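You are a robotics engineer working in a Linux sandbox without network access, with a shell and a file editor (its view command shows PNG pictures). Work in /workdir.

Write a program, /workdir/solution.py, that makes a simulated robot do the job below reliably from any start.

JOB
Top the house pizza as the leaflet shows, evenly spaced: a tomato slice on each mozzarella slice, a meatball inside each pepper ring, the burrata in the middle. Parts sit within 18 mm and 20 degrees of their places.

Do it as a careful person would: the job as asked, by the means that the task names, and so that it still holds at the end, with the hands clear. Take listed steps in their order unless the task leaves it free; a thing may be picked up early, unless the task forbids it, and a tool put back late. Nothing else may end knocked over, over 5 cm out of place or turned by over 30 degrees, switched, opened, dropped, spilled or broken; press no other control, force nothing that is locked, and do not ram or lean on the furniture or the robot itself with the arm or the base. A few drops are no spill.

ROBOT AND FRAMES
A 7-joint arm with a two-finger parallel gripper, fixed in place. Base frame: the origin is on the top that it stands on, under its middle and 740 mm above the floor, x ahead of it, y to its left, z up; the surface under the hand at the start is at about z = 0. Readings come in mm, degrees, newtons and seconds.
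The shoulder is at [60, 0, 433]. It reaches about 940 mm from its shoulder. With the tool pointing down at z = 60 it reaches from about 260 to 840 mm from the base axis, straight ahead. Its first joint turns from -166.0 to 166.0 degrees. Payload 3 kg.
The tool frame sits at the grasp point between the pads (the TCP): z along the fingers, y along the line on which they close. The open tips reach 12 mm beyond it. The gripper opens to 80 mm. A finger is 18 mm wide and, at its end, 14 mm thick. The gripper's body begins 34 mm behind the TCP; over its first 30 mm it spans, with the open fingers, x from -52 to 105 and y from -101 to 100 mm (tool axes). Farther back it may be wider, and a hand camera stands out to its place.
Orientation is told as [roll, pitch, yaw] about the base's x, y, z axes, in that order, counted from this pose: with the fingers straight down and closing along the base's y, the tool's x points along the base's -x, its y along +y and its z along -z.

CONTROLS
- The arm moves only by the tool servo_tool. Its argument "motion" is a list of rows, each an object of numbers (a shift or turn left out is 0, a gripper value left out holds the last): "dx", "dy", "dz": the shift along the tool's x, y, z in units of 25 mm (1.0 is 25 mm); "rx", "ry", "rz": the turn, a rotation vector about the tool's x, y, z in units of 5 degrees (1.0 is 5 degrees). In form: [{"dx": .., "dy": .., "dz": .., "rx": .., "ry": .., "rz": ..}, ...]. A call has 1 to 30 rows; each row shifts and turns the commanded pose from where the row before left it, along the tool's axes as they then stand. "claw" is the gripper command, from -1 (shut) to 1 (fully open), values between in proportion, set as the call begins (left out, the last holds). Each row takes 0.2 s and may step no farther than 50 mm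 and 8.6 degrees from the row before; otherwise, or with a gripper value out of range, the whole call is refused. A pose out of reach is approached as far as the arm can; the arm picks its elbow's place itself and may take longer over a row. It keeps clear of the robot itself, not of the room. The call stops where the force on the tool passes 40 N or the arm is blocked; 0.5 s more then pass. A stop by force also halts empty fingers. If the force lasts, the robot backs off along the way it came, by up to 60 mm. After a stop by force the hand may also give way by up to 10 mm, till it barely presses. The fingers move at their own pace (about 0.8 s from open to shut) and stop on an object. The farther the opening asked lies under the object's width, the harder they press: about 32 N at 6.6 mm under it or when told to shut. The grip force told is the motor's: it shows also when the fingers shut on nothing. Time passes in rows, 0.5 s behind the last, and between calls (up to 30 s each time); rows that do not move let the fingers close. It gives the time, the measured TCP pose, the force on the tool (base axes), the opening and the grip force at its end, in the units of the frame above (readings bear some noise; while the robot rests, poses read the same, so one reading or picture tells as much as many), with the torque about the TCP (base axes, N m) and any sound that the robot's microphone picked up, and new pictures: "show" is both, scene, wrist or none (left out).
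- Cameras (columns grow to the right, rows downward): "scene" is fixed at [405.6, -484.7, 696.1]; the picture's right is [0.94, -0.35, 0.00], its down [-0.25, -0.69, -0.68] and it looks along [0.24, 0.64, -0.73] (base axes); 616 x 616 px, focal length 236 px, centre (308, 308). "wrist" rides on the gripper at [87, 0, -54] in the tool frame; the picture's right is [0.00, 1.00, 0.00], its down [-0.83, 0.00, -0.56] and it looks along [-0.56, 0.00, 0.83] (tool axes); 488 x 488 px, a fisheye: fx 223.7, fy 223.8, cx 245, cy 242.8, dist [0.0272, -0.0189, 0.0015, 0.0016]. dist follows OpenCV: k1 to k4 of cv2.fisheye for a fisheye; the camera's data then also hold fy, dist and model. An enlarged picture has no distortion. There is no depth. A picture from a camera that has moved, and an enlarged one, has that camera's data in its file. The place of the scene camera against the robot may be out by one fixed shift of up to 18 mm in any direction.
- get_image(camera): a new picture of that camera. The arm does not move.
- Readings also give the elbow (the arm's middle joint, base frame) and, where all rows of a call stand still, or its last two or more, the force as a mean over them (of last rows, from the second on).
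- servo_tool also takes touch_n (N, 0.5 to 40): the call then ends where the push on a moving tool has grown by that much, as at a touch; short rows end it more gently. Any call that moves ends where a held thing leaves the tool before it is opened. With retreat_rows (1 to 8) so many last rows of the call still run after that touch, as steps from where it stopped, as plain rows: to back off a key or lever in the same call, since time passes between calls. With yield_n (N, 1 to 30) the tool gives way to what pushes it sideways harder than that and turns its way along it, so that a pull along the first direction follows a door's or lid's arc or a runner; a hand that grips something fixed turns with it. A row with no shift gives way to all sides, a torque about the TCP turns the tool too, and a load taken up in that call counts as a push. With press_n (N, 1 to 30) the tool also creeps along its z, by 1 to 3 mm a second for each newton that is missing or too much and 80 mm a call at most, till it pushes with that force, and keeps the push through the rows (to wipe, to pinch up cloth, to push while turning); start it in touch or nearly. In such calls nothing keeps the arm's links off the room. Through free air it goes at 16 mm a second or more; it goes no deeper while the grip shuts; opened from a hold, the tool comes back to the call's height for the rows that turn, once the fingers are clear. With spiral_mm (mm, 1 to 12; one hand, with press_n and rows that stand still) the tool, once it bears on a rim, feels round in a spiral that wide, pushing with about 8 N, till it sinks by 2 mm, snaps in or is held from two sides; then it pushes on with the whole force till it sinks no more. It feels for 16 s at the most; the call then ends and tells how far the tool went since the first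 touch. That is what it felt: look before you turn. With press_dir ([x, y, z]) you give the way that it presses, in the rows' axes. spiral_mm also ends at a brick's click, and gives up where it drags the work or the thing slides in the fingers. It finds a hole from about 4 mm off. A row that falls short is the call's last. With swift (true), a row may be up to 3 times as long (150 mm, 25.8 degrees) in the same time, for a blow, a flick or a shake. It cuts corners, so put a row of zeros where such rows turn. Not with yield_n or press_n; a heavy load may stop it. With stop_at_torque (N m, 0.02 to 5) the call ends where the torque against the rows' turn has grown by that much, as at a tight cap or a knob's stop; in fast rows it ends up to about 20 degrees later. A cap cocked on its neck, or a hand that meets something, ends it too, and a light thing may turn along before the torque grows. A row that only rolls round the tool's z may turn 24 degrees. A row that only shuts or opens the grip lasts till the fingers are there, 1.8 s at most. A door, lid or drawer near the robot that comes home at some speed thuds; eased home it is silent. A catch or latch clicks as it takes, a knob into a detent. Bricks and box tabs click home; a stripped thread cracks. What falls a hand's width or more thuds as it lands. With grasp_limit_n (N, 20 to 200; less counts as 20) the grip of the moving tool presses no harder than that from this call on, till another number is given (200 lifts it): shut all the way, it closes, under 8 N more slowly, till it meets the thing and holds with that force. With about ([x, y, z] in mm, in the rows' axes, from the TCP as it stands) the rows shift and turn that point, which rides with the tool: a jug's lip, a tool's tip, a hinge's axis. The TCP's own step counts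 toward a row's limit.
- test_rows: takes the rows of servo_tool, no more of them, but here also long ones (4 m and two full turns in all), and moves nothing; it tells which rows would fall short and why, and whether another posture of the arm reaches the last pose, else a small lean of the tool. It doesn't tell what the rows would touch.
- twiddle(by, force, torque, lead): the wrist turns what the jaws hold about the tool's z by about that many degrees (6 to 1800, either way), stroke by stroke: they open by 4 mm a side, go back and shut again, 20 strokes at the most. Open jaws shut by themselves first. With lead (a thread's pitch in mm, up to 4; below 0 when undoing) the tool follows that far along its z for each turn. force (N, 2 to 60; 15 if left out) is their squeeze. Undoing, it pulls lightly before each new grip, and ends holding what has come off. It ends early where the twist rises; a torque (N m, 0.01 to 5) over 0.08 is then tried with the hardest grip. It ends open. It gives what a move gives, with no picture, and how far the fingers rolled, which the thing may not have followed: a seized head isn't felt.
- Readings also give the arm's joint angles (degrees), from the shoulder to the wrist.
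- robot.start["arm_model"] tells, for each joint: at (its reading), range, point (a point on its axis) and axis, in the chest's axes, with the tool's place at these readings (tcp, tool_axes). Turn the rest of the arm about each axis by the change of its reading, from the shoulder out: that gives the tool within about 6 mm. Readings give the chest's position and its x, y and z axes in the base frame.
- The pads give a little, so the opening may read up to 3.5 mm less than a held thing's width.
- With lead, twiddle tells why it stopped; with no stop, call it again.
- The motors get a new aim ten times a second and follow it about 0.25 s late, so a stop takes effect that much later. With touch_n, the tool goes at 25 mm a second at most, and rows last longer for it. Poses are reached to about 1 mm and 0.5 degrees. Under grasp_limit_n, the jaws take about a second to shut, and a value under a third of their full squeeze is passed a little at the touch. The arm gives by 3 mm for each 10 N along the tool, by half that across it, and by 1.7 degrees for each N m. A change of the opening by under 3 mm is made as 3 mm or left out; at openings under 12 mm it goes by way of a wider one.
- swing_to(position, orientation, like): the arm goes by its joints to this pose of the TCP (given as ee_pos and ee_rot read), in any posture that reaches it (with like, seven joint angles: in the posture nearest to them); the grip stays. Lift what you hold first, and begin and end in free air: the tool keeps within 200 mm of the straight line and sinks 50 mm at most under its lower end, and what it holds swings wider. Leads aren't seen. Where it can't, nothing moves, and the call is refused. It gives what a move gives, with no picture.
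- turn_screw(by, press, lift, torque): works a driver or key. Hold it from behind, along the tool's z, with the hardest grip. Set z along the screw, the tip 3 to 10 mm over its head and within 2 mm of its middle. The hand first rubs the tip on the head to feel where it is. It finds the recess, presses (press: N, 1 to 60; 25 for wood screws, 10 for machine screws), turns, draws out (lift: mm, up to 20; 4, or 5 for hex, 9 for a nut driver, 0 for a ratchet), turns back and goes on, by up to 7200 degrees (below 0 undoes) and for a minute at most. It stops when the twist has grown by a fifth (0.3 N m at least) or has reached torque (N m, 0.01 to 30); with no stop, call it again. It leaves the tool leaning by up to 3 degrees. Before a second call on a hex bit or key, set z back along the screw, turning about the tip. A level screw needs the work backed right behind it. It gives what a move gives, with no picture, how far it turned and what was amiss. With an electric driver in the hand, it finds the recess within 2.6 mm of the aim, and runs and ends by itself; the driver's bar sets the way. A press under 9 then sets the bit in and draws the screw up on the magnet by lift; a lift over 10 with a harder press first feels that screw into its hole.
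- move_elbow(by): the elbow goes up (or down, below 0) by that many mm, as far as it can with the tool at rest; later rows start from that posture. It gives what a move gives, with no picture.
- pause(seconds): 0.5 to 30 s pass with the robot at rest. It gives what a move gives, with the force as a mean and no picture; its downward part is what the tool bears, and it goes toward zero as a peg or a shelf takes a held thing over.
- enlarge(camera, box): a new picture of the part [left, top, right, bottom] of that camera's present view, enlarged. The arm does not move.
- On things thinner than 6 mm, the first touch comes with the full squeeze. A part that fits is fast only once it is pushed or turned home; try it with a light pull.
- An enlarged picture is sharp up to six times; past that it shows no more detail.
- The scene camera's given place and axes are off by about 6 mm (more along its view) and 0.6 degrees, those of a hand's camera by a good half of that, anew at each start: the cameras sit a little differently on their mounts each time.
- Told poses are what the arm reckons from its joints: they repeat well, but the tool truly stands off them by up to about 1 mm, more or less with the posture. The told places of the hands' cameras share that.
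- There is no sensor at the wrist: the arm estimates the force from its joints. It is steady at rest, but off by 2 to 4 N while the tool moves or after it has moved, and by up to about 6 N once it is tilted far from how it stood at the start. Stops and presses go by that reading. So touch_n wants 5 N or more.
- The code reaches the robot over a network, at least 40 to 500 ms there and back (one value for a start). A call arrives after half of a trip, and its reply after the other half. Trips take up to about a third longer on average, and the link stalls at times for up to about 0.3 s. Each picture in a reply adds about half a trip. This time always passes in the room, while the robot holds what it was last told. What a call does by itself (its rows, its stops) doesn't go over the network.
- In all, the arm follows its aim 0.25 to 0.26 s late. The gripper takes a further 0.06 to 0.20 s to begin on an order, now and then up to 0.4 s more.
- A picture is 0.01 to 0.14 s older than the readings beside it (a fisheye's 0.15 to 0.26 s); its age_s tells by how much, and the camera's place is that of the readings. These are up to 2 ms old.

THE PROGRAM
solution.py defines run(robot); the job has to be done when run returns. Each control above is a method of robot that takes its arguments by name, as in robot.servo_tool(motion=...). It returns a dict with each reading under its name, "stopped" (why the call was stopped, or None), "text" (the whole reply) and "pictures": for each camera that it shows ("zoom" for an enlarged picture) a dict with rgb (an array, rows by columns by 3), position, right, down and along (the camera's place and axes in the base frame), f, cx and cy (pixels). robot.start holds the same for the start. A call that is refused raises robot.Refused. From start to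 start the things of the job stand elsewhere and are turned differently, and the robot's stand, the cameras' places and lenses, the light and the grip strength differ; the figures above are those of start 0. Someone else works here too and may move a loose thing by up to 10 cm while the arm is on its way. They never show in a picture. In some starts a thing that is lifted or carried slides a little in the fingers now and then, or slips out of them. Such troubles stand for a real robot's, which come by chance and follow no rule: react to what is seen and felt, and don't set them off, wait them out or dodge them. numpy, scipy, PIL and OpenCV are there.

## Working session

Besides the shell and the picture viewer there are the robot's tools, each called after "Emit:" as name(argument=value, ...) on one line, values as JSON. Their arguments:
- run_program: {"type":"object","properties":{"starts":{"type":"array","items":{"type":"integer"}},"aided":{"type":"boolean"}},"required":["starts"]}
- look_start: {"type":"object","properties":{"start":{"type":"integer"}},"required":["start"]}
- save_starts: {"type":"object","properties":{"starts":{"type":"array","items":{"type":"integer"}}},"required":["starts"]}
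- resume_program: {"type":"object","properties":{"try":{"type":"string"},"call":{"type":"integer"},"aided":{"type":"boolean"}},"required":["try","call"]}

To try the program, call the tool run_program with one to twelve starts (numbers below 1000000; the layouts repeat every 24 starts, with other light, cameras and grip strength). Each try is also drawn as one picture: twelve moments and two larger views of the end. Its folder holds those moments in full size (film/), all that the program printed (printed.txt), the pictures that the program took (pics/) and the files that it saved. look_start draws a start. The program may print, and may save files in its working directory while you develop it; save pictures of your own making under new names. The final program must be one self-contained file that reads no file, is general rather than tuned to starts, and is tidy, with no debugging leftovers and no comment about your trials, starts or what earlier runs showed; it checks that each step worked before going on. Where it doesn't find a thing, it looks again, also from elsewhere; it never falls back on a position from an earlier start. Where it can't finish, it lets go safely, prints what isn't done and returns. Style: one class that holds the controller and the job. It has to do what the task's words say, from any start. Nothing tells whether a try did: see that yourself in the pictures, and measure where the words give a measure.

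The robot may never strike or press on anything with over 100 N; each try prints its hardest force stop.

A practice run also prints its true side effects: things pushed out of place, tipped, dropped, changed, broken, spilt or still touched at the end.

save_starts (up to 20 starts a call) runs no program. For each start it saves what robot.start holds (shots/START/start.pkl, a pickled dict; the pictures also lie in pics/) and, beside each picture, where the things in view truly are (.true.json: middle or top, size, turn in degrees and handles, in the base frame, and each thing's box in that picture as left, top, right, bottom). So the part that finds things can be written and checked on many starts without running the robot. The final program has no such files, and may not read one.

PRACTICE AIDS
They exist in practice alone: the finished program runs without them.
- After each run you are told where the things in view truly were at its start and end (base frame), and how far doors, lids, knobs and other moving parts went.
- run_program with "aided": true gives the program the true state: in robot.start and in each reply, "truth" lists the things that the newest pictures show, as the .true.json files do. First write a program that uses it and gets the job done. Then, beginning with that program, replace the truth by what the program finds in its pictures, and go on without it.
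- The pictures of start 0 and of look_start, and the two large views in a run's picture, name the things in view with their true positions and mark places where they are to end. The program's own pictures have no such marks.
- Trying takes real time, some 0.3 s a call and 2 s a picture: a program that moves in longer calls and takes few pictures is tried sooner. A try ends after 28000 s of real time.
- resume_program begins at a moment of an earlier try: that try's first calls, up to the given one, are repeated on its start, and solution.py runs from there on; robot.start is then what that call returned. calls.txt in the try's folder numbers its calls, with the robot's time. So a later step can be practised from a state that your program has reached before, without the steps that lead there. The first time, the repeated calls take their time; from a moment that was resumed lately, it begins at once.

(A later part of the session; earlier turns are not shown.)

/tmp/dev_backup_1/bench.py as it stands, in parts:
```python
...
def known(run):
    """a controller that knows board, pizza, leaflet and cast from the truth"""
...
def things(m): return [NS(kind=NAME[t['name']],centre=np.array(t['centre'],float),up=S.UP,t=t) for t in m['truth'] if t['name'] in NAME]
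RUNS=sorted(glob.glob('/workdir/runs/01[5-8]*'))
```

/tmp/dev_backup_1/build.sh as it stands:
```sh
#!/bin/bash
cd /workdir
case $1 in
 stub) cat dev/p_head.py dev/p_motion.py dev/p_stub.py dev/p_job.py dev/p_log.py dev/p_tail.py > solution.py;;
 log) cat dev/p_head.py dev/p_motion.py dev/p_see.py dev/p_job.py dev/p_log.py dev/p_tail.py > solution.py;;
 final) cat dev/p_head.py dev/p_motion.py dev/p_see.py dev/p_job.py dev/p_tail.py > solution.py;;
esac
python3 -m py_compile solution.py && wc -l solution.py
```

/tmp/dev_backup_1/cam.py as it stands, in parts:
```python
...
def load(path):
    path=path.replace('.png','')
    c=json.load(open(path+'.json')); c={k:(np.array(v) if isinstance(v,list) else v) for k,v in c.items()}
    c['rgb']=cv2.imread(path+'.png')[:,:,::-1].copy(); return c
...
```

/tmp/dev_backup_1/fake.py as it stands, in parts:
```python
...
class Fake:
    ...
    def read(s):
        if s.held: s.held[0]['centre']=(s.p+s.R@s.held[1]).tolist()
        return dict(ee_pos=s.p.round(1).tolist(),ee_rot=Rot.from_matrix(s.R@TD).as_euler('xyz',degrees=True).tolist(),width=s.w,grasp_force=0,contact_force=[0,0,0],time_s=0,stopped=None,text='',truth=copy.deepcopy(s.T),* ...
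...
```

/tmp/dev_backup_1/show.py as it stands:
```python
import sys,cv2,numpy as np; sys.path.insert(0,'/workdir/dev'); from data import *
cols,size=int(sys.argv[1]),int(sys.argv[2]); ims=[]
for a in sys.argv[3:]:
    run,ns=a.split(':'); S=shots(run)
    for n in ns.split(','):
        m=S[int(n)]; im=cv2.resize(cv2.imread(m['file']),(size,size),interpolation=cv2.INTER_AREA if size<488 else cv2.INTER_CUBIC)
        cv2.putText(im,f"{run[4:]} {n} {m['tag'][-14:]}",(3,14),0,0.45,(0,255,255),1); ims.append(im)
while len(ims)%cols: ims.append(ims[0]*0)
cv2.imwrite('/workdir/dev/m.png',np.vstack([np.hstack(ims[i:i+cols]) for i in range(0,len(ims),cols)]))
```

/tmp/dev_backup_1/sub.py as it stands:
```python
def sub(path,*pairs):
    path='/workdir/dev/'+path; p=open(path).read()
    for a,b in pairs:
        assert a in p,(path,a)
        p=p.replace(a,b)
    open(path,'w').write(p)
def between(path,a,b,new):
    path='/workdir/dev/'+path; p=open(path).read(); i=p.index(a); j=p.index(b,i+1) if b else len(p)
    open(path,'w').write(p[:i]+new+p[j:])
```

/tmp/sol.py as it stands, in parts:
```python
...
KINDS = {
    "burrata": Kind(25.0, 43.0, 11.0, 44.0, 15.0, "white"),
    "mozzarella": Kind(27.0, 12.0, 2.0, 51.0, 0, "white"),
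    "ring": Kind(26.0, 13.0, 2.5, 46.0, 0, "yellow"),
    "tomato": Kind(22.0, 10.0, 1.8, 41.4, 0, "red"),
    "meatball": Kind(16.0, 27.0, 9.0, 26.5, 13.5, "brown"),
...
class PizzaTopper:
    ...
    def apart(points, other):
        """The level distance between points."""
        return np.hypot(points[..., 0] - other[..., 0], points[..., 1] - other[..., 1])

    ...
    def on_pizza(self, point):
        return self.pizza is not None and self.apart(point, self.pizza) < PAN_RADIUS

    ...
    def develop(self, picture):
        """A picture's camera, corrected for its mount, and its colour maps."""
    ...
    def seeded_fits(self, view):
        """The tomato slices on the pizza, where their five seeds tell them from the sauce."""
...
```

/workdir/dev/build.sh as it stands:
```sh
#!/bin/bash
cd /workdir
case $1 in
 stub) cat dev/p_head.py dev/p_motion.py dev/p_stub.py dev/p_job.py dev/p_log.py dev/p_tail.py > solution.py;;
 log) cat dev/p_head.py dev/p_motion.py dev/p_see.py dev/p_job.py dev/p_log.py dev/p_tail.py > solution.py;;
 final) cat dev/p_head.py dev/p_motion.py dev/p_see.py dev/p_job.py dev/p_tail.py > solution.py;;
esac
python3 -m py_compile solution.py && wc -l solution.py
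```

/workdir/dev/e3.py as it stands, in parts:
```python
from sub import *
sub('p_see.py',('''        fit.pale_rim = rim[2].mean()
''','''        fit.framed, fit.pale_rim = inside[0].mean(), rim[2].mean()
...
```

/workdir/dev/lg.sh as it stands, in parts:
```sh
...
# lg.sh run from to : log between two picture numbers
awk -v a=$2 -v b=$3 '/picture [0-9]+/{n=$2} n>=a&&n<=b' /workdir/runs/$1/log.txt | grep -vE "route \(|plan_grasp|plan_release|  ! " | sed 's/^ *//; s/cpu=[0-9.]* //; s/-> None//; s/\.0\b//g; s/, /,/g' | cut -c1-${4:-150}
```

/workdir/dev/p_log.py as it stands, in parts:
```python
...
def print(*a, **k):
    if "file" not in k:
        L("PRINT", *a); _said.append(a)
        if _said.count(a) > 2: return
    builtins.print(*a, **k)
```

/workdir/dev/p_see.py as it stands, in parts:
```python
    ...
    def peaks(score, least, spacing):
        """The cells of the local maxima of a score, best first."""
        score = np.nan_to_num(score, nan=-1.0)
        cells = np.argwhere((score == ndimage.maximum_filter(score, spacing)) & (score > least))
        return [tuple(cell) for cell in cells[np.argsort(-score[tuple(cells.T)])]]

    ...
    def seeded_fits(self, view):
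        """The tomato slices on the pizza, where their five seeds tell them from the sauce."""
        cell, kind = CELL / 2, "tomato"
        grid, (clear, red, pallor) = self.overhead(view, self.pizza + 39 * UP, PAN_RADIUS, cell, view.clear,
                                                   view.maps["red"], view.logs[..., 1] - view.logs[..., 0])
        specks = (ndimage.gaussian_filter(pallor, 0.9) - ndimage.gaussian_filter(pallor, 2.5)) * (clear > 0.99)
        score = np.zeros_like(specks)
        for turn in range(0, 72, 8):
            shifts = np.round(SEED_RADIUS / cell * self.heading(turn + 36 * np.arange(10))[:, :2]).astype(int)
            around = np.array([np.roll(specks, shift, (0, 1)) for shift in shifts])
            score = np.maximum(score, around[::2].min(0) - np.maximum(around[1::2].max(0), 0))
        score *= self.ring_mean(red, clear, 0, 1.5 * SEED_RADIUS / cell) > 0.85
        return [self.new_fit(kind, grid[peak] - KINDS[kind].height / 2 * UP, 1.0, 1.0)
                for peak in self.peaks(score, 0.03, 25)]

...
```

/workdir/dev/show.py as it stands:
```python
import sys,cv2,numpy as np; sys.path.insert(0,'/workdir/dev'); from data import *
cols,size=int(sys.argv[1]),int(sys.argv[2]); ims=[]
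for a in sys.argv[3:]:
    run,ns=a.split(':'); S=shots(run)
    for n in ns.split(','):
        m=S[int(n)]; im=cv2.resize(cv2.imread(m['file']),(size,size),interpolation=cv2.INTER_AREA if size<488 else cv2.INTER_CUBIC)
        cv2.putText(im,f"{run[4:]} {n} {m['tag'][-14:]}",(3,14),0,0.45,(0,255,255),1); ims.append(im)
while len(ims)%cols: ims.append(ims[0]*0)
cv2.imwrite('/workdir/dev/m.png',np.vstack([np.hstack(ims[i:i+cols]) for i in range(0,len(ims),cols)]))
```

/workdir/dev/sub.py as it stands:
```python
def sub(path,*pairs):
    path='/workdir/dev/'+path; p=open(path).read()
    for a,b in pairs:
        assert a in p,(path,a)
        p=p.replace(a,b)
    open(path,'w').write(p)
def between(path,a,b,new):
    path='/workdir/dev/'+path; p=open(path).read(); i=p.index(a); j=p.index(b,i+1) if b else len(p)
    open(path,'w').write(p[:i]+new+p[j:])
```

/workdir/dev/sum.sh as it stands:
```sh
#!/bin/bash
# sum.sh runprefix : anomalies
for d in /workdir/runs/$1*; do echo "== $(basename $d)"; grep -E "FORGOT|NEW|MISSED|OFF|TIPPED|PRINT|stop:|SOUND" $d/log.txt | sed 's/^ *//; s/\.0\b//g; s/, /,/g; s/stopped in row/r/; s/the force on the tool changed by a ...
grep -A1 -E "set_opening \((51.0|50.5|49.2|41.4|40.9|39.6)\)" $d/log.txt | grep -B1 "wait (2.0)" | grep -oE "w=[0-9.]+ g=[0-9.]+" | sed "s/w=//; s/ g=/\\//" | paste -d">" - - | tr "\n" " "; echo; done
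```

```bash
cd /workdir/dev && sed -i "s#RUNS=sorted(glob.glob('/workdir/runs/01\[5-8\]\*'))#RUNS=sorted(glob.glob('/workdir/runs/0[1-9][0-9]*'))#" bench.py && sed -i "s#runs=\[r for r in RUNS if any.*#runs=sorted(sum([glob.glob('/workdir/runs/'+a+'*') for a in sys.argv[1:]],[]))#" replay.py && time OMP_NUM_THREADS=1 timeout 560 python replay.py '02[89]' > /tmp/after.txt 2>&1; grep -v "grasp mean" /tmp/after.txt | sed 's/ board .*//' | cut -c1-130 | head -70
```

```text
28_start120 7s n=12 mean [ 1.   0.2 -0.3] max [2.4 2.  0.5]
     20:new mozzarella [318. 204.  18.]
28_start144 7s n=12 mean [-0.2 -1.3 -0.3] max [2.4 3.8 0.5]
     survey:missing mozzarella [229. 206.  18.]
     20:new mozzarella [317. 203.  18.]
028_start50 6s n=13 mean [-0.3  0.6 -0.3] max [1.9 2.6 0.5]
     27:new ring [675. 378.  18.]
028_start53 6s n=13 mean [-0.  -0.1 -0.2] max [1.1 1.9 0.5]
     survey:false mozzarella [121. 785.  12.] 491
     survey:missing burrata [121. 782.  22.]
028_start57 7s n=13 mean [ 1.3  0.8 -0.3] max [3.8 2.3 0.5]
     survey:false mozzarella [ 471. -207.   12.] 518
     survey:missing burrata [ 472. -205.   25.]
     21:new mozzarella [691. 332.  18.]
028_start58 6s n=13 mean [-2.1 -0.7 -0.3] max [3.8 3.1 1.5]
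     survey:false mozzarella [192. 634.  18.] 480
     survey:missing burrata [195. 630.  34.]
     36:new ring [296. 531.  19.]
     53:TIPPED meatball [108. 645.  15.] [-0.99 -0.13  0.  ]
028_start62 6s n=13 mean [ 1.   1.3 -0.1] max [2.5 4.3 1.3]
     28:off ring [478.  26.  19.] [ 2.  4. -0.]
028_start71 7s n=13 mean [-0.2  0.  -0.3] max [1.  0.9 0.5]
     survey:false mozzarella [539. 576.  18.] 485
     survey:missing burrata [537. 569.  34.]
     48:off tomato [394. 340.  40.] [18.  8.  0.]
29_start106 6s n=13 mean [-0.6 -1.2 -0.3] max [2.3 3.4 1.5]
     45:TIPPED meatball [108. 645.  15.] [-1.  0.  0.]
     48:TIPPED meatball [180. 639.  27.] [-0.99 -0.13  0.  ]
029_start58 6s n=13 mean [-2.1 -0.8 -0.3] max [3.9 3.6 1.5]
     survey:false mozzarella [192. 634.  18.] 479
     survey:missing burrata [195. 630.  34.]
     50:TIPPED meatball [108. 644.  15.] [-1.  0.  0.]
     53:TIPPED meatball [180. 639.  27.] [-0.99 -0.13  0.  ]
029_start77 6s n=13 mean [ 1.1 -0.3 -0.1] max [4.1 3.2 2.3]
029_start82 6s n=13 mean [ 1.2 -1.7 -0.3] max [2.5 3.9 1.5]
     33:new ring [235. 616.  18.]
     50:TIPPED meatball [111. 644.  15.] [-1.  0.  0.]
     53:TIPPED meatball [182. 639.  27.] [-0.99 -0.13  0.  ]
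     68:off tomato [239. 344.  40.] [ 2. -4. -0.]
029_start87 6s n=13 mean [ 0.2 -0.2 -0.3] max [1.8 3.  0.5]
029_start95 7s n=13 mean [ 0.7  0.2 -0.2] max [3.8 2.4 0.5]
     23:new ring [560. 555.  19.]
burrata 15 [-0.3  0.5 -0.5  0. ] [0.9 0.9 0.5 0. ]
mozzarella 44 [-0.2  0.  -0.   0. ] [0.9 0.8 0.1 0. ]
ring 46 [-0.3  0.5 -0.5  0. ] [1. 1. 0. 0.]
tomato 42 [ 0.   0.3 -0.   0. ] [0.9 0.9 0.  0. ]
meatball 48 [ 0.   0.3 -0.5  0. ] [0.7 0.8 0.3 0. ]
real	2m19.257s
user	4m18.666s
sys	0m3.613s
```

```bash
cd /workdir && bash dev/build.sh final && awk 'length>120' solution.py | wc -l && bash dev/build.sh log
```

```text
1461 solution.py
0
1559 solution.py
```

Emit:
run_program(starts=[53,33,44,51,67,90,168,84], aided=true)

```text
start 53: the program ran to its end; ended at 681 s after 407 calls; force stops 0; side effects: none; picture: runs/030_start53/film.png
truly, at the start (base frame, mm): mozzarella slice middle [405.0, 306.0, 18.0], turned -24.0 degrees; mozzarella slice middle [317.0, 305.0, 18.0], turned 170.0 degrees; mozzarella slice middle [229.0, 306.0, 18.0], turned 129.0 degrees; vine tomato slice middle [523.0, 373.0, 5.0], turned 158.0 degrees; vine tomato slice middle [317.0, 219.0, 17.0], turned 17.0 degrees; vine tomato slice middle [229.0, 218.0, 17.0], turned -129.0 degrees; yellow pepper ring middle [405.0, 697.0, 19.0], turned -133.0 degrees; yellow pepper ring middle [317.0, 696.0, 19.0], turned -49.0 degrees; yellow pepper ring middle [229.0, 698.0, 19.0], turned 87.0 degrees; beef meatball middle [501.0, 592.0, 14.0], turned -162.0 degrees; beef meatball middle [337.0, 778.0, 26.0], turned -13.0 degrees; beef meatball middle [225.0, 757.0, 26.0], turned 177.0 degrees; burrata middle [121.0, 782.0, 22.0], turned -134.0 degrees; sauced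 pizza middle [305.0, 500.0, 21.0], turned 90.0 degrees; topping board middle [300.0, 500.0, 6.0], turned 90.0 degrees; house pizza leaflet middle [16.0, 496.0, 133.0], turned 89.0 degrees
truly, at the end (base frame, mm): mozzarella slice middle [342.0, 437.0, 29.0], turned -3.0 degrees; mozzarella slice middle [341.0, 561.0, 29.0], turned 171.0 degrees; mozzarella slice middle [235.0, 500.0, 29.0], turned -166.0 degrees; vine tomato slice middle [235.0, 501.0, 40.0], turned 90.0 degrees; vine tomato slice middle [341.0, 562.0, 40.0], turned 9.0 degrees; vine tomato slice middle [343.0, 436.0, 40.0], turned -82.0 degrees; yellow pepper ring middle [377.0, 500.0, 30.0], turned -134.0 degrees; yellow pepper ring middle [269.0, 563.0, 30.0], turned -26.0 degrees; yellow pepper ring middle [269.0, 437.0, 30.0], turned 42.0 degrees; beef meatball middle [269.0, 563.0, 37.0], turned -2.0 degrees; beef meatball middle [377.0, 501.0, 37.0], turned 176.0 degrees; burrata middle [301.0, 501.0, 45.0], turned -136.0 degrees; sauced pizza middle [305.0, 500.0, 21.0], turned 90.0 degrees; topping board middle [300.0, 500.0, 6.0], turned 90.0 degrees; house pizza leaflet middle [16.0, 496.0, 133.0], turned 89.0 degrees
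Setback: the meatball is not as it seemed.
The pizza is topped.
END bu4 mo2 mo1 mo1 ri1 ri0 ri1 to2 to3 to0 me1 me1 me1 t 681.0 cpu 40

start 33: the program ran to its end; ended at 725 s after 466 calls; force stops 0; side effects: none; picture: runs/030_start33/film.png
truly, at the start (base frame, mm): mozzarella slice middle [629.0, 353.0, 18.0], turned 111.0 degrees; mozzarella slice middle [692.0, 291.0, 18.0], turned -55.0 degrees; mozzarella slice middle [753.0, 229.0, 18.0], turned -96.0 degrees; vine tomato slice middle [689.0, 413.0, 17.0], turned 94.0 degrees; vine tomato slice middle [752.0, 352.0, 17.0], turned 152.0 degrees; vine tomato slice middle [793.0, 298.0, 17.0], turned -122.0 degrees; yellow pepper ring middle [309.0, 97.0, 19.0], turned -75.0 degrees; yellow pepper ring middle [415.0, 15.0, 19.0], turned 86.0 degrees; yellow pepper ring middle [494.0, -64.0, 19.0], turned 77.0 degrees; beef meatball middle [397.0, 228.0, 14.0], turned 55.0 degrees; beef meatball middle [343.0, -29.0, 26.0], turned 122.0 degrees; beef meatball middle [438.0, -128.0, 26.0], turned 179.0 degrees; burrata middle [472.0, -205.0, 25.0], turned -153.0 degrees; sauced pizza middle [562.0, 145.0, 21.0], turned -135.0 degrees; topping board middle [566.0, 141.0, 6.0], turned -135.0 degrees; house pizza leaflet middle [782.0, -43.0, 133.0], turned -137.0 degrees
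truly, at the end (base frame, mm): mozzarella slice middle [613.0, 94.0, 29.0], turned 165.0 degrees; mozzarella slice middle [494.0, 124.0, 29.0], turned -70.0 degrees; mozzarella slice middle [581.0, 213.0, 29.0], turned -88.0 degrees; vine tomato slice middle [611.0, 93.0, 40.0], turned 166.0 degrees; vine tomato slice middle [582.0, 211.0, 40.0], turned 155.0 degrees; vine tomato slice middle [493.0, 124.0, 40.0], turned -34.0 degrees; yellow pepper ring middle [511.0, 193.0, 30.0], turned -161.0 degrees; yellow pepper ring middle [544.0, 74.0, 30.0], turned 133.0 degrees; yellow pepper ring middle [633.0, 163.0, 30.0], turned 67.0 degrees; beef meatball middle [631.0, 161.0, 37.0], turned 53.0 degrees; beef meatball middle [542.0, 73.0, 37.0], turned 124.0 degrees; beef meatball middle [510.0, 191.0, 37.0], turned 177.0 degrees; burrata middle [563.0, 141.0, 45.0], turned -148.0 degrees; sauced pizza middle [562.0, 145.0, 21.0], turned -135.0 degrees; topping board middle [566.0, 141.0, 6.0], turned -135.0 degrees; house pizza leaflet middle [782.0, -43.0, 133.0], turned -137.0 degrees
Setback: the mozzarella is not in the hand.
Setback: the tomato is not between the fingers.
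Setback: the tomato is not as it seemed.
The pizza is topped.
END bu4 mo0 mo2 mo3 ri2 ri3 ri2 to2 to4 to2 me3 me5 me3 t 724.8 cpu 40

start 44: the program ran to its end; ended at 635 s after 397 calls; force stops 0; side effects: none; picture: runs/030_start44/film.png
truly, at the start (base frame, mm): mozzarella slice middle [477.0, 258.0, 12.0], turned 126.0 degrees; mozzarella slice middle [317.0, 255.0, 18.0], turned 170.0 degrees; mozzarella slice middle [229.0, 256.0, 18.0], turned 129.0 degrees; vine tomato slice middle [392.0, 220.0, 17.0], turned 171.0 degrees; vine tomato slice middle [326.0, 133.0, 17.0], turned -63.0 degrees; vine tomato slice middle [253.0, 151.0, 17.0], turned 136.0 degrees; yellow pepper ring middle [405.0, 647.0, 19.0], turned -133.0 degrees; yellow pepper ring middle [317.0, 646.0, 19.0], turned -50.0 degrees; yellow pepper ring middle [229.0, 648.0, 19.0], turned 87.0 degrees; beef meatball middle [500.0, 595.0, 14.0], turned 179.0 degrees; beef meatball middle [337.0, 728.0, 26.0], turned -13.0 degrees; beef meatball middle [215.0, 736.0, 26.0], turned -171.0 degrees; burrata middle [128.0, 734.0, 27.0], turned -77.0 degrees; sauced pizza middle [305.0, 450.0, 21.0], turned 90.0 degrees; topping board middle [300.0, 450.0, 6.0], turned 90.0 degrees; house pizza leaflet middle [-21.0, 601.0, 133.0], turned 96.0 degrees
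truly, at the end (base frame, mm): mozzarella slice middle [342.0, 387.0, 29.0], turned 91.0 degrees; mozzarella slice middle [234.0, 449.0, 29.0], turned 119.0 degrees; mozzarella slice middle [342.0, 513.0, 29.0], turned 130.0 degrees; vine tomato slice middle [234.0, 449.0, 40.0], turned 110.0 degrees; vine tomato slice middle [342.0, 514.0, 40.0], turned -63.0 degrees; vine tomato slice middle [342.0, 386.0, 40.0], turned 156.0 degrees; yellow pepper ring middle [270.0, 511.0, 30.0], turned -102.0 degrees; yellow pepper ring middle [270.0, 387.0, 30.0], turned -87.0 degrees; yellow pepper ring middle [377.0, 449.0, 30.0], turned -18.0 degrees; beef meatball middle [379.0, 449.0, 37.0], turned -173.0 degrees; beef meatball middle [270.0, 512.0, 37.0], turned -14.0 degrees; beef meatball middle [270.0, 388.0, 37.0], turned -163.0 degrees; burrata middle [303.0, 450.0, 45.0], turned -75.0 degrees; sauced pizza middle [305.0, 450.0, 21.0], turned 90.0 degrees; topping board middle [300.0, 450.0, 6.0], turned 90.0 degrees; house pizza leaflet middle [-21.0, 601.0, 133.0], turned 96.0 degrees
Setback: the tomato is not as it seemed.
The pizza is topped.
END bu2 mo1 mo1 mo1 ri1 ri1 ri2 to1 to2 to2 me1 me2 me1 t 634.4 cpu 36

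start 51: the program ran to its end; ended at 593 s after 380 calls; force stops 0; side effects: none; picture: runs/030_start51/film.png
truly, at the start (base frame, mm): mozzarella slice middle [432.0, 1.0, 18.0], turned -69.0 degrees; mozzarella slice middle [369.0, 62.0, 18.0], turned 125.0 degrees; mozzarella slice middle [307.0, 125.0, 18.0], turned 84.0 degrees; vine tomato slice middle [488.0, -73.0, 5.0], turned 42.0 degrees; vine tomato slice middle [346.0, -47.0, 17.0], turned 129.0 degrees; vine tomato slice middle [245.0, 63.0, 17.0], turned -174.0 degrees; yellow pepper ring middle [708.0, 277.0, 19.0], turned -178.0 degrees; yellow pepper ring middle [646.0, 339.0, 19.0], turned -94.0 degrees; yellow pepper ring middle [584.0, 402.0, 19.0], turned 42.0 degrees; beef meatball middle [812.0, 261.0, 14.0], turned -66.0 degrees; beef meatball middle [718.0, 383.0, 26.0], turned -58.0 degrees; beef meatball middle [672.0, 434.0, 26.0], turned -171.0 degrees; burrata middle [581.0, 513.0, 34.0], turned 107.0 degrees; sauced pizza middle [498.0, 209.0, 21.0], turned 45.0 degrees; topping board middle [495.0, 212.0, 6.0], turned 45.0 degrees
truly, at the end (base frame, mm): mozzarella slice middle [446.0, 261.0, 29.0], turned -123.0 degrees; mozzarella slice middle [567.0, 228.0, 29.0], turned 116.0 degrees; mozzarella slice middle [480.0, 140.0, 29.0], turned 84.0 degrees; vine tomato slice middle [566.0, 228.0, 40.0], turned 46.0 degrees; vine tomato slice middle [446.0, 261.0, 40.0], turned 112.0 degrees; vine tomato slice middle [479.0, 140.0, 40.0], turned -174.0 degrees; yellow pepper ring middle [428.0, 190.0, 30.0], turned 148.0 degrees; yellow pepper ring middle [551.0, 159.0, 30.0], turned -16.0 degrees; yellow pepper ring middle [517.0, 278.0,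 30.0], turned 52.0 degrees; beef meatball middle [550.0, 159.0, 37.0], turned -68.0 degrees; beef meatball middle [429.0, 191.0, 37.0], turned -58.0 degrees; beef meatball middle [517.0, 279.0, 37.0], turned -172.0 degrees; burrata middle [498.0, 210.0, 45.0], turned 107.0 degrees; sauced pizza middle [498.0, 209.0, 21.0], turned 45.0 degrees; topping board middle [495.0, 212.0, 6.0], turned 45.0 degrees; house pizza leaflet middle [306.0, 405.0, 133.0], turned 44.0 degrees
The pizza is topped.
END bu1 mo2 mo1 mo1 ri1 ri2 ri1 to2 to1 to2 me1 me1 me1 t 592.8 cpu 31

start 67: the program ran to its end; ended at 596 s after 367 calls; force stops 0; side effects: none; picture: runs/030_start67/film.png
truly, at the start (base frame, mm): mozzarella slice middle [508.0, 473.0, 6.0], turned -27.0 degrees; mozzarella slice middle [267.0, 305.0, 18.0], turned 170.0 degrees; mozzarella slice middle [179.0, 306.0, 18.0], turned 129.0 degrees; vine tomato slice middle [546.0, 313.0, 5.0], turned -11.0 degrees; vine tomato slice middle [267.0, 219.0, 17.0], turned 17.0 degrees; vine tomato slice middle [179.0, 180.0, 17.0], turned 106.0 degrees; yellow pepper ring middle [355.0, 697.0, 19.0], turned -133.0 degrees; yellow pepper ring middle [267.0, 696.0, 19.0], turned -50.0 degrees; yellow pepper ring middle [132.0, 707.0, 19.0], turned -112.0 degrees; beef meatball middle [448.0, 700.0, 14.0], turned -169.0 degrees; beef meatball middle [287.0, 778.0, 26.0], turned -13.0 degrees; beef meatball middle [207.0, 763.0, 26.0], turned -98.0 degrees; burrata middle [124.0, 791.0, 34.0], turned 38.0 degrees; sauced pizza middle [255.0, 500.0, 21.0], turned 90.0 degrees; topping board middle [250.0, 500.0, 6.0], turned 90.0 degrees; house pizza leaflet middle [-42.0, 533.0, 133.0],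 turned 89.0 degrees
truly, at the end (base frame, mm): mozzarella slice middle [291.0, 563.0, 29.0], turned -30.0 degrees; mozzarella slice middle [291.0, 438.0, 29.0], turned -177.0 degrees; mozzarella slice middle [183.0, 500.0, 29.0], turned -172.0 degrees; vine tomato slice middle [182.0, 499.0, 40.0], turned -71.0 degrees; vine tomato slice middle [290.0, 563.0, 40.0], turned 10.0 degrees; vine tomato slice middle [290.0, 439.0, 40.0], turned 86.0 degrees; yellow pepper ring middle [218.0, 437.0, 30.0], turned -170.0 degrees; yellow pepper ring middle [219.0, 562.0, 30.0], turned -34.0 degrees; yellow pepper ring middle [327.0, 500.0, 30.0], turned -68.0 degrees; beef meatball middle [219.0, 562.0, 37.0], turned -172.0 degrees; beef meatball middle [325.0, 499.0, 37.0], turned -25.0 degrees; beef meatball middle [218.0, 438.0, 37.0], turned -100.0 degrees; burrata middle [254.0, 501.0, 45.0], turned 35.0 degrees; sauced pizza middle [255.0, 500.0, 21.0], turned 90.0 degrees; topping board middle [250.0, 500.0, 6.0], turned 90.0 degrees; house pizza leaflet middle [-42.0, 533.0, 133.0], turned 89.0 degrees
The pizza is topped.
END bu1 mo0 mo0 mo1 ri1 ri0 ri0 to1 to2 to1 me1 me2 me0 t 595.4 cpu 33

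start 90: the program ran to its end; ended at 702 s after 380 calls; force stops 0; side effects: none; picture: runs/030_start90/film.png
truly, at the start (base frame, mm): mozzarella slice middle [397.0, 166.0, 18.0], turned 157.0 degrees; mozzarella slice middle [317.0, 205.0, 18.0], turned 170.0 degrees; mozzarella slice middle [229.0, 206.0, 18.0], turned 129.0 degrees; vine tomato slice middle [474.0, 126.0, 11.0], turned 163.0 degrees; vine tomato slice middle [317.0, 119.0, 17.0], turned 17.0 degrees; vine tomato slice middle [229.0, 118.0, 17.0], turned -129.0 degrees; yellow pepper ring middle [405.0, 597.0, 19.0], turned -133.0 degrees; yellow pepper ring middle [317.0, 596.0, 19.0], turned -49.0 degrees; yellow pepper ring middle [229.0, 598.0, 19.0], turned 87.0 degrees; beef meatball middle [493.0, 652.0, 14.0], turned -146.0 degrees; beef meatball middle [337.0, 678.0, 26.0], turned -13.0 degrees; beef meatball middle [272.0, 672.0, 26.0], turned -120.0 degrees; burrata middle [166.0, 673.0, 34.0], turned -57.0 degrees; sauced pizza middle [305.0, 400.0, 21.0], turned 90.0 degrees; topping board middle [300.0, 400.0, 6.0], turned 90.0 degrees; house pizza leaflet middle [13.0, 467.0, 133.0], turned 88.0 degrees
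truly, at the end (base frame, mm): mozzarella slice middle [341.0, 337.0, 29.0], turned -167.0 degrees; mozzarella slice middle [232.0, 400.0, 29.0], turned 120.0 degrees; mozzarella slice middle [341.0, 461.0, 29.0], turned 131.0 degrees; vine tomato slice middle [340.0, 338.0, 40.0], turned 158.0 degrees; vine tomato slice middle [341.0, 463.0, 40.0], turned 25.0 degrees; vine tomato slice middle [232.0, 400.0, 40.0], turned -147.0 degrees; yellow pepper ring middle [378.0, 401.0, 30.0], turned -42.0 degrees; yellow pepper ring middle [269.0, 462.0, 30.0], turned -23.0 degrees; yellow pepper ring middle [268.0, 338.0, 30.0], turned 42.0 degrees; beef meatball middle [378.0, 400.0, 37.0], turned -152.0 degrees; beef meatball middle [268.0, 338.0, 37.0], turned -13.0 degrees; beef meatball middle [270.0, 462.0, 37.0], turned -123.0 degrees; burrata middle [305.0, 401.0, 45.0], turned -57.0 degrees; sauced pizza middle [305.0, 400.0, 21.0], turned 90.0 degrees; topping board middle [300.0, 400.0, 6.0], turned 90.0 degrees; house pizza leaflet middle [13.0, 467.0, 133.0], turned 88.0 degrees
The pizza is topped.
END bu1 mo1 mo1 mo1 ri1 ri1 ri0 to1 to1 to1 me1 me1 me1 t 701.9 cpu 33

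start 168: the program ran to its end; ended at 697 s after 448 calls; force stops 0; side effects: none; picture: runs/030_start168/film.png
truly, at the start (base frame, mm): mozzarella slice middle [537.0, 364.0, 6.0], turned -149.0 degrees; mozzarella slice middle [317.0, 205.0, 18.0], turned 170.0 degrees; mozzarella slice middle [229.0, 206.0, 18.0], turned 129.0 degrees; vine tomato slice middle [452.0, 152.0, 17.0], turned -106.0 degrees; vine tomato slice middle [317.0, 119.0, 17.0], turned 17.0 degrees; vine tomato slice middle [229.0, 118.0, 17.0], turned -129.0 degrees; yellow pepper ring middle [405.0, 597.0, 19.0], turned -133.0 degrees; yellow pepper ring middle [317.0, 596.0, 19.0], turned -49.0 degrees; yellow pepper ring middle [229.0, 598.0, 19.0], turned 87.0 degrees; beef meatball middle [486.0, 647.0, 14.0], turned -61.0 degrees; beef meatball middle [342.0, 689.0, 26.0], turned 108.0 degrees; beef meatball middle [257.0, 716.0, 26.0], turned -139.0 degrees; burrata middle [167.0, 675.0, 34.0], turned 138.0 degrees; house pizza leaflet middle [110.0, 384.0, 150.0], turned 103.0 degrees; sauced pizza middle [305.0, 400.0, 21.0], turned 90.0 degrees; topping board middle [300.0, 400.0, 6.0], turned 90.0 degrees
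truly, at the end (base frame, mm): mozzarella slice middle [237.0, 399.0, 29.0], turned -42.0 degrees; mozzarella slice middle [343.0, 461.0, 29.0], turned 167.0 degrees; mozzarella slice middle [340.0, 338.0, 29.0], turned 91.0 degrees; vine tomato slice middle [240.0, 399.0, 40.0], turned 20.0 degrees; vine tomato slice middle [343.0, 460.0, 40.0], turned 26.0 degrees; vine tomato slice middle [340.0, 337.0, 40.0], turned -151.0 degrees; yellow pepper ring middle [269.0, 337.0, 30.0], turned -169.0 degrees; yellow pepper ring middle [270.0, 462.0, 30.0], turned -20.0 degrees; yellow pepper ring middle [378.0, 398.0, 30.0], turned 79.0 degrees; beef meatball middle [376.0, 399.0, 37.0], turned -64.0 degrees; beef meatball middle [271.0, 336.0, 37.0], turned 61.0 degrees; beef meatball middle [269.0, 462.0, 37.0], turned -113.0 degrees; burrata middle [305.0, 398.0, 45.0], turned 137.0 degrees; sauced pizza middle [305.0, 400.0, 21.0], turned 90.0 degrees; topping board middle [300.0, 400.0, 6.0], turned 90.0 degrees; house pizza leaflet middle [78.0, 385.0, 147.0], turned 93.0 degrees
Setback: the mozzarella is not in the hand.
The pizza is topped.
END bu2 mo4 mo1 mo2 ri1 ri2 ri1 to7 to1 to3 me3 me1 me0 t 696.8 cpu 45

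start 84: the program ran to its end; ended at 653 s after 395 calls; force stops 0; side effects: none; picture: runs/030_start84/film.png
truly, at the start (base frame, mm): mozzarella slice middle [454.0, 280.0, 6.0], turned -44.0 degrees; mozzarella slice middle [267.0, 205.0, 18.0], turned 170.0 degrees; mozzarella slice middle [179.0, 206.0, 18.0], turned 129.0 degrees; vine tomato slice middle [362.0, 138.0, 17.0], turned -96.0 degrees; vine tomato slice middle [279.0, 106.0, 17.0], turned 4.0 degrees; vine tomato slice middle [213.0, 82.0, 17.0], turned -72.0 degrees; yellow pepper ring middle [355.0, 597.0, 19.0], turned -133.0 degrees; yellow pepper ring middle [267.0, 596.0, 19.0], turned -49.0 degrees; yellow pepper ring middle [179.0, 598.0, 19.0], turned 87.0 degrees; beef meatball middle [432.0, 654.0, 14.0], turned 13.0 degrees; beef meatball middle [287.0, 678.0, 26.0], turned -13.0 degrees; beef meatball middle [219.0, 682.0, 26.0], turned -126.0 degrees; burrata middle [119.0, 707.0, 34.0], turned -80.0 degrees; sauced pizza middle [255.0, 400.0, 21.0], turned 90.0 degrees; topping board middle [250.0, 400.0, 6.0], turned 90.0 degrees; house pizza leaflet middle [-30.0, 437.0, 133.0], turned 93.0 degrees
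truly, at the end (base frame, mm): mozzarella slice middle [185.0, 400.0, 29.0], turned -73.0 degrees; mozzarella slice middle [292.0, 337.0, 29.0], turned -169.0 degrees; mozzarella slice middle [293.0, 462.0, 29.0], turned 129.0 degrees; vine tomato slice middle [185.0, 398.0, 40.0], turned -147.0 degrees; vine tomato slice middle [294.0, 461.0, 40.0], turned 5.0 degrees; vine tomato slice middle [292.0, 336.0, 40.0], turned -72.0 degrees; yellow pepper ring middle [220.0, 337.0, 30.0], turned -163.0 degrees; yellow pepper ring middle [328.0, 399.0, 30.0], turned -146.0 degrees; yellow pepper ring middle [220.0, 462.0, 30.0], turned 102.0 degrees; beef meatball middle [328.0, 399.0, 37.0], turned 12.0 degrees; beef meatball middle [220.0, 463.0, 37.0], turned -10.0 degrees; beef meatball middle [220.0, 338.0, 37.0], turned -122.0 degrees; burrata middle [255.0, 401.0, 45.0], turned -82.0 degrees; sauced pizza middle [255.0, 400.0, 21.0], turned 90.0 degrees; topping board middle [250.0, 400.0, 6.0], turned 90.0 degrees; house pizza leaflet middle [-30.0, 437.0, 133.0], turned 93.0 degrees
The pizza is topped.
END bu1 mo2 mo1 mo2 ri1 ri1 ri1 to3 to2 to3 me1 me1 me1 t 652.6 cpu 32
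```

```bash
cd /workdir/dev && ./sum.sh 030 150 12 | grep -v "^PRINT The pizza"; tail -8 ../runs/030_start53/log.txt | cut -c1-200; ls ../runs/030_start53/pics | tail -3; ls ../runs/030_start53/film | tail -4
```

```text
== 030_start168
PRINT Setback: the mozzarella is not in the hand.
NEW <mozzarella [318.2,203,18]> err [0.2,-1,0,0]
51.3/1.2>51.0/0.9 51.3/0.1>45.2/8.9 51.6/1.6>51.6/2.3 50.2/1.4>50.2/0.8 41.8/1.0>41.5/0.5 35.7/8.6>41.5/1.0 41.5/2.4>40.9/1.0 
== 030_start33
PRINT Setback: the mozzarella is not in the hand.
NEW <mozzarella [690.7,290.3,18]> err [-1.3,-0.7,-0,0]
PRINT Setback: the tomato is not between the fingers.
NEW <tomato [726.3,267.3,17]> err [-0.7,0.3,0,0]
OFF <tomato [613,74.2,40]> err [2,-18.8,0,0]
PRINT Setback: the tomato is not as it seemed.
51.3/1.4>51.1/1.5 48.8/3.1>51.1/2.0 48.6/3.0>51.0/1.1 51.4/1.4>51.1/1.0 41.9/0.1>41.9/0.1 40.8/0.0>40.8/0.0 39.8/0.0>39.8/0.0 40.6/1.8>40.6/1.6 41.4/2.2>41.5/1.1 40.0/2.4>39.9/1.2 
== 030_start44
OFF <tomato [323.6,383,40]> err [-18.4,-3,0,0]
PRINT Setback: the tomato is not as it seemed.
51.3/1.0>51.3/1.2 44.7/10.3>51.0/0.8 51.3/1.3>51.3/0.9 40.6/1.0>40.6/1.1 41.5/0.9>41.8/0.3 38.9/2.4>41.2/0.7 
== 030_start51
50.9/1.5>50.8/1.3 50.1/0.6>50.1/1.5 49.7/2.5>49.4/1.2 41.5/1.1>41.4/1.0 40.6/0.9>40.6/1.0 41.8/1.1>41.7/0.4 41.0/1.2>40.9/0.7 
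== 030_start53
OFF <tomato [338.8,543.6,40]> err [-2.2,-18.4,0,0]
PRINT Setback: the meatball is not as it seemed.
MISSED <tomato [340.9,561.5,40]> err [-0.1,-0.5,-0,0]
50.7/1.0>50.7/0.9 51.1/1.1>51.1/0.9 51.1/0.7>51.1/1.1 41.3/0.9>41.3/0.2 39.8/2.0>39.8/2.7 40.6/0.7>40.6/1.1 
== 030_start67
50.2/0.9>50.2/1.1 51.3/0.9>51.3/1.4 50.2/0.9>50.0/1.2 41.3/1.0>41.3/1.0 41.6/1.1>41.3/1.1 41.9/1.2>41.6/1.4 
== 030_start84
50.7/0.8>50.7/0.5 51.0/0.7>51.0/1.1 51.2/1.3>51.2/0.9 41.7/0.3>41.7/0.4 45.9/0.1>41.4/0.4 41.7/0.7>41.6/0.5 
== 030_start90
50.0/1.3>50.0/1.0 51.1/1.0>51.1/0.8 48.5/2.8>51.1/1.2 41.4/1.8>41.4/1.3 41.4/0.7>41.4/0.7 38.9/2.2>41.4/0.8 
 > look_at ([305.1, 499.9, 23.0], 107.0) t=675.3
   route ([284.1, 522.8, 172.6, 80.4, 0.0, -0.1], [320.3, 585.5, 229.0, 80.0, 0.0, 0.0]) -> ([320.3, 585.5, 229.0, 80.0, 0.0, 0.0]) cpu=0.0
      picture 71 look_at/look [320.5, 585.6, 229.3, 79.9, 0.0, -0.1]
        MISSED <tomato [340.9, 561.5, 40.0]> err [-0.1, -0.5, -0.0, 0.0]
  > look_at ([340.9, 561.5, 40.0]) t=678.1
    route ([320.5, 585.6, 229.3, 79.9, 0.0, -0.1], [343.3, 669.3, 156.0, 80.0, 0.0, 0.0]) -> ([343.3, 669.3, 156.0, 80.0, 0.0, 0.0]) cpu=0.0
      picture 72 clear_doubts/look_at/look [343.3, 668.6, 156.3, 79.9, 0.0, -0.1]
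PRINT The pizza is topped.
455_wrist.png
457_wrist.json
457_wrist.png
08_393s.png
09_489s.png
10_638s.png
11_681s.png
```

View /workdir/runs/030_start53/film.png

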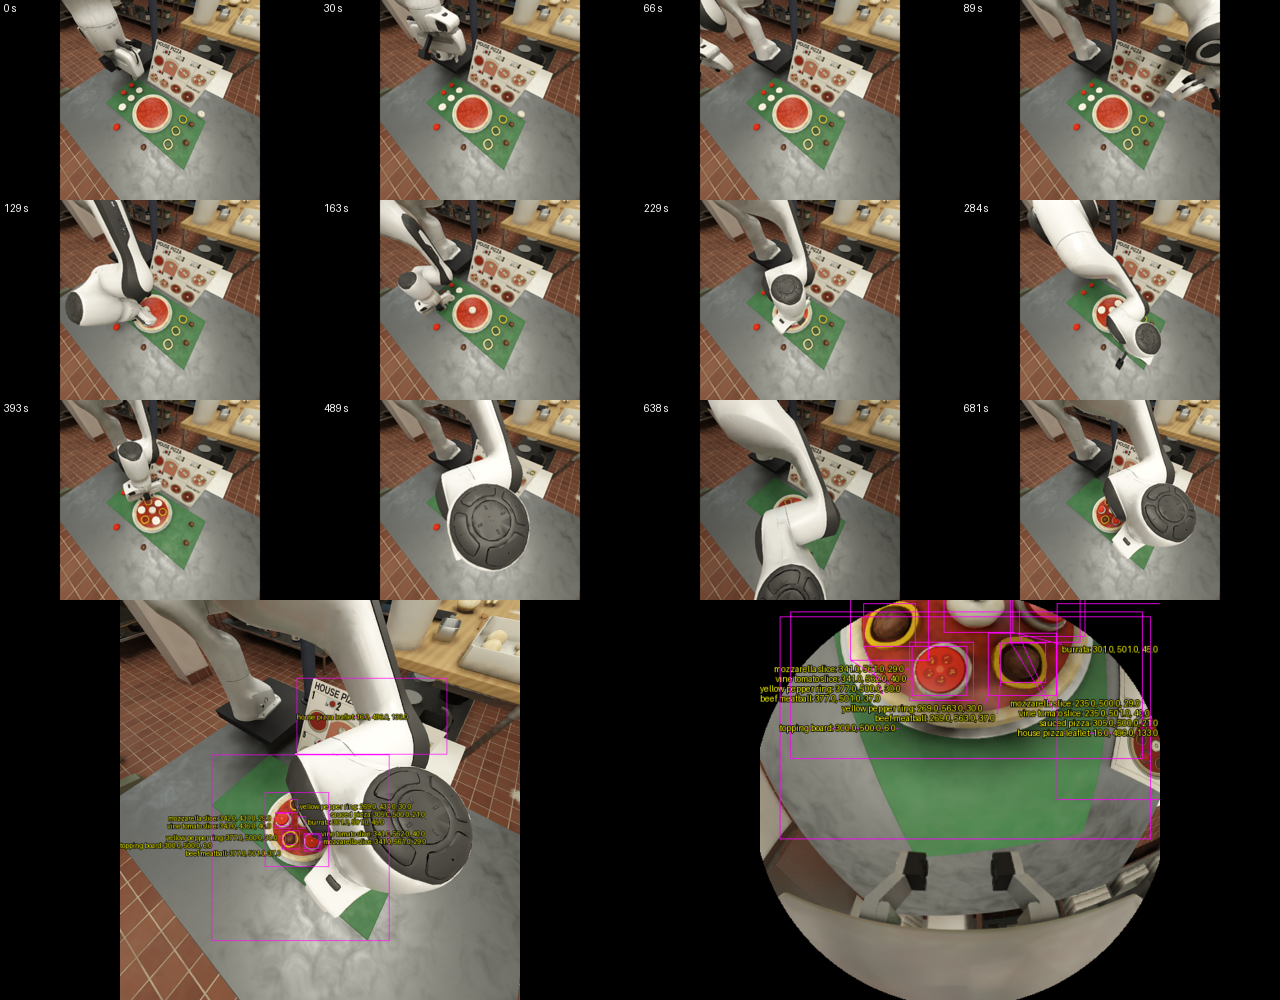

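```bash
cd /workdir/dev && for r in 030_start33 030_start44 030_start53 028_start71 028_start53; do grep -B2 "OFF <tomato" ../runs/$r/log.txt | grep -oE "picture [0-9]+" | sed "s/picture /$r:/"; done > /tmp/offs.txt; cat /tmp/offs.txt | tr '\n' ' '; cat > t18.py <<'E'
from bench import *
for a in open('/tmp/offs.txt').read().split():
    run,n=a.split(':'); c,M=known(run); m=M[int(n)]; c.reading=m; v=c.develop(cam.load(m['file']))
    T=[t for t in things(m) if t.kind=='tomato' and c.on_pizza(t.centre)]
    print(a,[(f.centre[:2].round().tolist(),round(min(c.apart(f.centre,t.centre) for t in T),1)) for f in c.seeded_fits(v)])
E
echo; OMP_NUM_THREADS=1 python t18.py; python show.py 1 480 030_start53:71
```

```text
030_start33:61 030_start44:51 030_start53:65 028_start71:48 028_start53:71 
030_start33:61 [([485.0, 130.0], np.float64(10.3)), ([606.0, 99.0], np.float64(7.9)), ([578.0, 219.0], np.float64(9.4))]
030_start44:51 [([337.0, 388.0], np.float64(5.6)), ([224.0, 454.0], np.float64(11.1)), ([317.0, 386.0], np.float64(25.3))]
030_start53:65 [([337.0, 563.0], np.float64(4.4)), ([334.0, 544.0], np.float64(19.0))]
028_start71:48 [([406.0, 201.0], np.float64(8.8)), ([372.0, 330.0], np.float64(4.5)), ([501.0, 296.0], np.float64(5.2))]
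028_start53:71 [([337.0, 563.0], np.float64(4.7))]
```

View /workdir/dev/m.png

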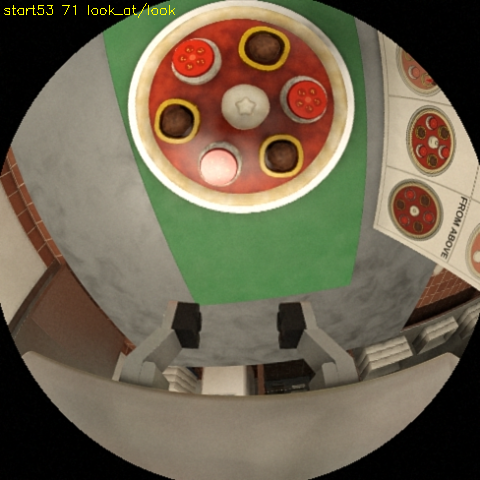

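```bash
cd /workdir/dev && python - <<'E'
from sub import *
sub('p_see.py',('''                for peak in self.peaks(score, 0.03, 25)]''','''                for peak in self.peaks(score, 0.03, int(2.5 * KINDS[kind].radius / cell))]'''))
E
time OMP_NUM_THREADS=1 timeout 560 python replay.py '030' 028_start71 028_start53 > /tmp/after.txt 2>&1; grep -v "grasp mean" /tmp/after.txt | sed 's/ board .*//' | cut -c1-130 | grep -v "survey:" | head -50
```

```text
028_start53 6s n=13 mean [-0.  -0.1 -0.2] max [1.1 1.9 0.5]
028_start71 6s n=13 mean [-0.2  0.  -0.3] max [1.  0.9 0.5]
30_start168 7s n=12 mean [ 1.2 -2.6 -0.3] max [4.7 4.6 0.5]
     11:off mozzarella [542. 359.   6.] [ 5. -5.  0.]
     18:new mozzarella [317. 203.  18.]
030_start33 7s n=13 mean [-1.  -1.3 -0.3] max [3.  2.7 0.5]
     43:new tomato [726. 267.  17.]
030_start44 7s n=13 mean [ 0.4 -0.9 -0.1] max [2.  2.3 0.8]
030_start51 7s n=13 mean [ 0.   1.1 -0.3] max [1.6 2.5 0.5]
030_start53 8s n=13 mean [-0.1 -0.1 -0.2] max [1.  2.  0.5]
030_start67 7s n=13 mean [-0.5  0.6 -0.3] max [1.5 2.4 0.5]
030_start84 7s n=13 mean [ 0.5 -1.5 -0.3] max [1.7 4.1 0.5]
030_start90 7s n=13 mean [ 0.1  0.1 -0.3] max [1.8 2.2 0.5]
burrata 10 [ 0.1 -0.4 -0.5  0. ] [1.  0.9 0.7 0. ]
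mozzarella 32 [ 0.2 -0.  -0.   0. ] [1.  0.7 0.1 0. ]
ring 30 [-0.3 -0.  -0.5  0. ] [1.  0.7 0.  0. ]
tomato 31 [ 0.3  0.3 -0.   0. ] [0.8 0.7 0.  0. ]
meatball 32 [-0.2  0.1 -0.5  0. ] [0.7 0.6 0.  0. ]
real	1m40.865s
user	3m15.645s
sys	0m2.599s
```

```bash
cd /workdir/runs && for r in 030_start168 030_start33 028_start120 028_start144 028_start62; do echo "== $r"; grep -B16 "PRINT Setback: the mozzarella is not in the hand" $r/log.txt | grep -E "lower|set_opening|wait|stop:|SOUND|check_hold" | sed 's/^ *//; s/\.0\b//g; s/, /,/g; s/ -> None cpu=0//; s/ F=.*//; s/cpu=[0-9.]*//' | cut -c1-150 | tr '\n' ';' ; echo; done
```

```text
== 030_start168
set_opening (68) w=67.9 g=0;lower ([317.4,203.7,26,67.5,0,0]) -> 0.4  w=67.9 g=0.1;set_opening (51) w=51.3 g=0.1;wait (2) w=45.2 g=8.9;wait (0.5) w=50.8 g=0.2;wait (0.5) w=50.8 g=0;wait (0.5) w=50.8 g=0.1;wait (0.5) w=50.8 g=0.1;set_opening (61) w=60.9 g=0.1;! check_hold RuntimeError the mozzarella is not in the hand;
== 030_start33
set_opening (68) w=68.2 g=0;lower ([690.4,290.7,26,52.5,0,0]) -> 0.4  w=68.2 g=0.1;set_opening (51) w=48.8 g=3.1;wait (2) w=51.1 g=2;wait (0.5) w=51.1 g=0.1;wait (0.5) w=51.1 g=0.1;wait (0.5) w=51.1 g=0.1;wait (0.5) w=51.1 g=0.1;set_opening (61) w=61.2 g=0;! check_hold RuntimeError the mozzarella is not in the hand;
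== 028_start120

== 028_start144

== 028_start62
set_opening (68) w=67.9 g=0;lower ([671.2,492.9,27.1,180,8,0]) -> 0.5  w=67.9 g=0.1;set_opening (51) w=45.6 g=1;wait (2) w=50.8 g=1.7;wait (0.5) w=51.1 g=0;wait (0.5) w=51.1 g=0.1;wait (0.5) w=51.1 g=0.1;wait (0.5) w=51.1 g=0;set_opening (61) w=61.1 g=0.1;! check_hold RuntimeError the mozzarella is not in the hand;
```

```bash
cd /workdir && bash dev/build.sh final && awk 'length>120' solution.py | wc -l && python -m py_compile solution.py && grep -nE "truth|open\(|log\.txt|meta|debug|start [0-9]" solution.py; tail -8 solution.py; md5sum solution.py; ls runs | grep -oE "start[0-9]+" | sort -u | sed 's/start//' | sort -n | tr '\n' ' '
```

```text
1461 solution.py
0
            self.attempt(self.set_down)
        self.attempt(self.withdraw)
        left = self.unfinished()
        print("Not done: " + ", ".join(left) if left else "The pizza is topped.")


def run(robot):
    PizzaTopper(robot).run()
cbc293d7b364595e96c6e19b283bec61  solution.py
0 1 2 3 4 5 6 7 8 9 10 11 12 13 14 15 16 17 18 19 20 21 22 23 24 29 33 38 44 45 46 50 51 53 57 58 62 67 69 71 77 82 84 87 90 95 106 120 144 168 
```

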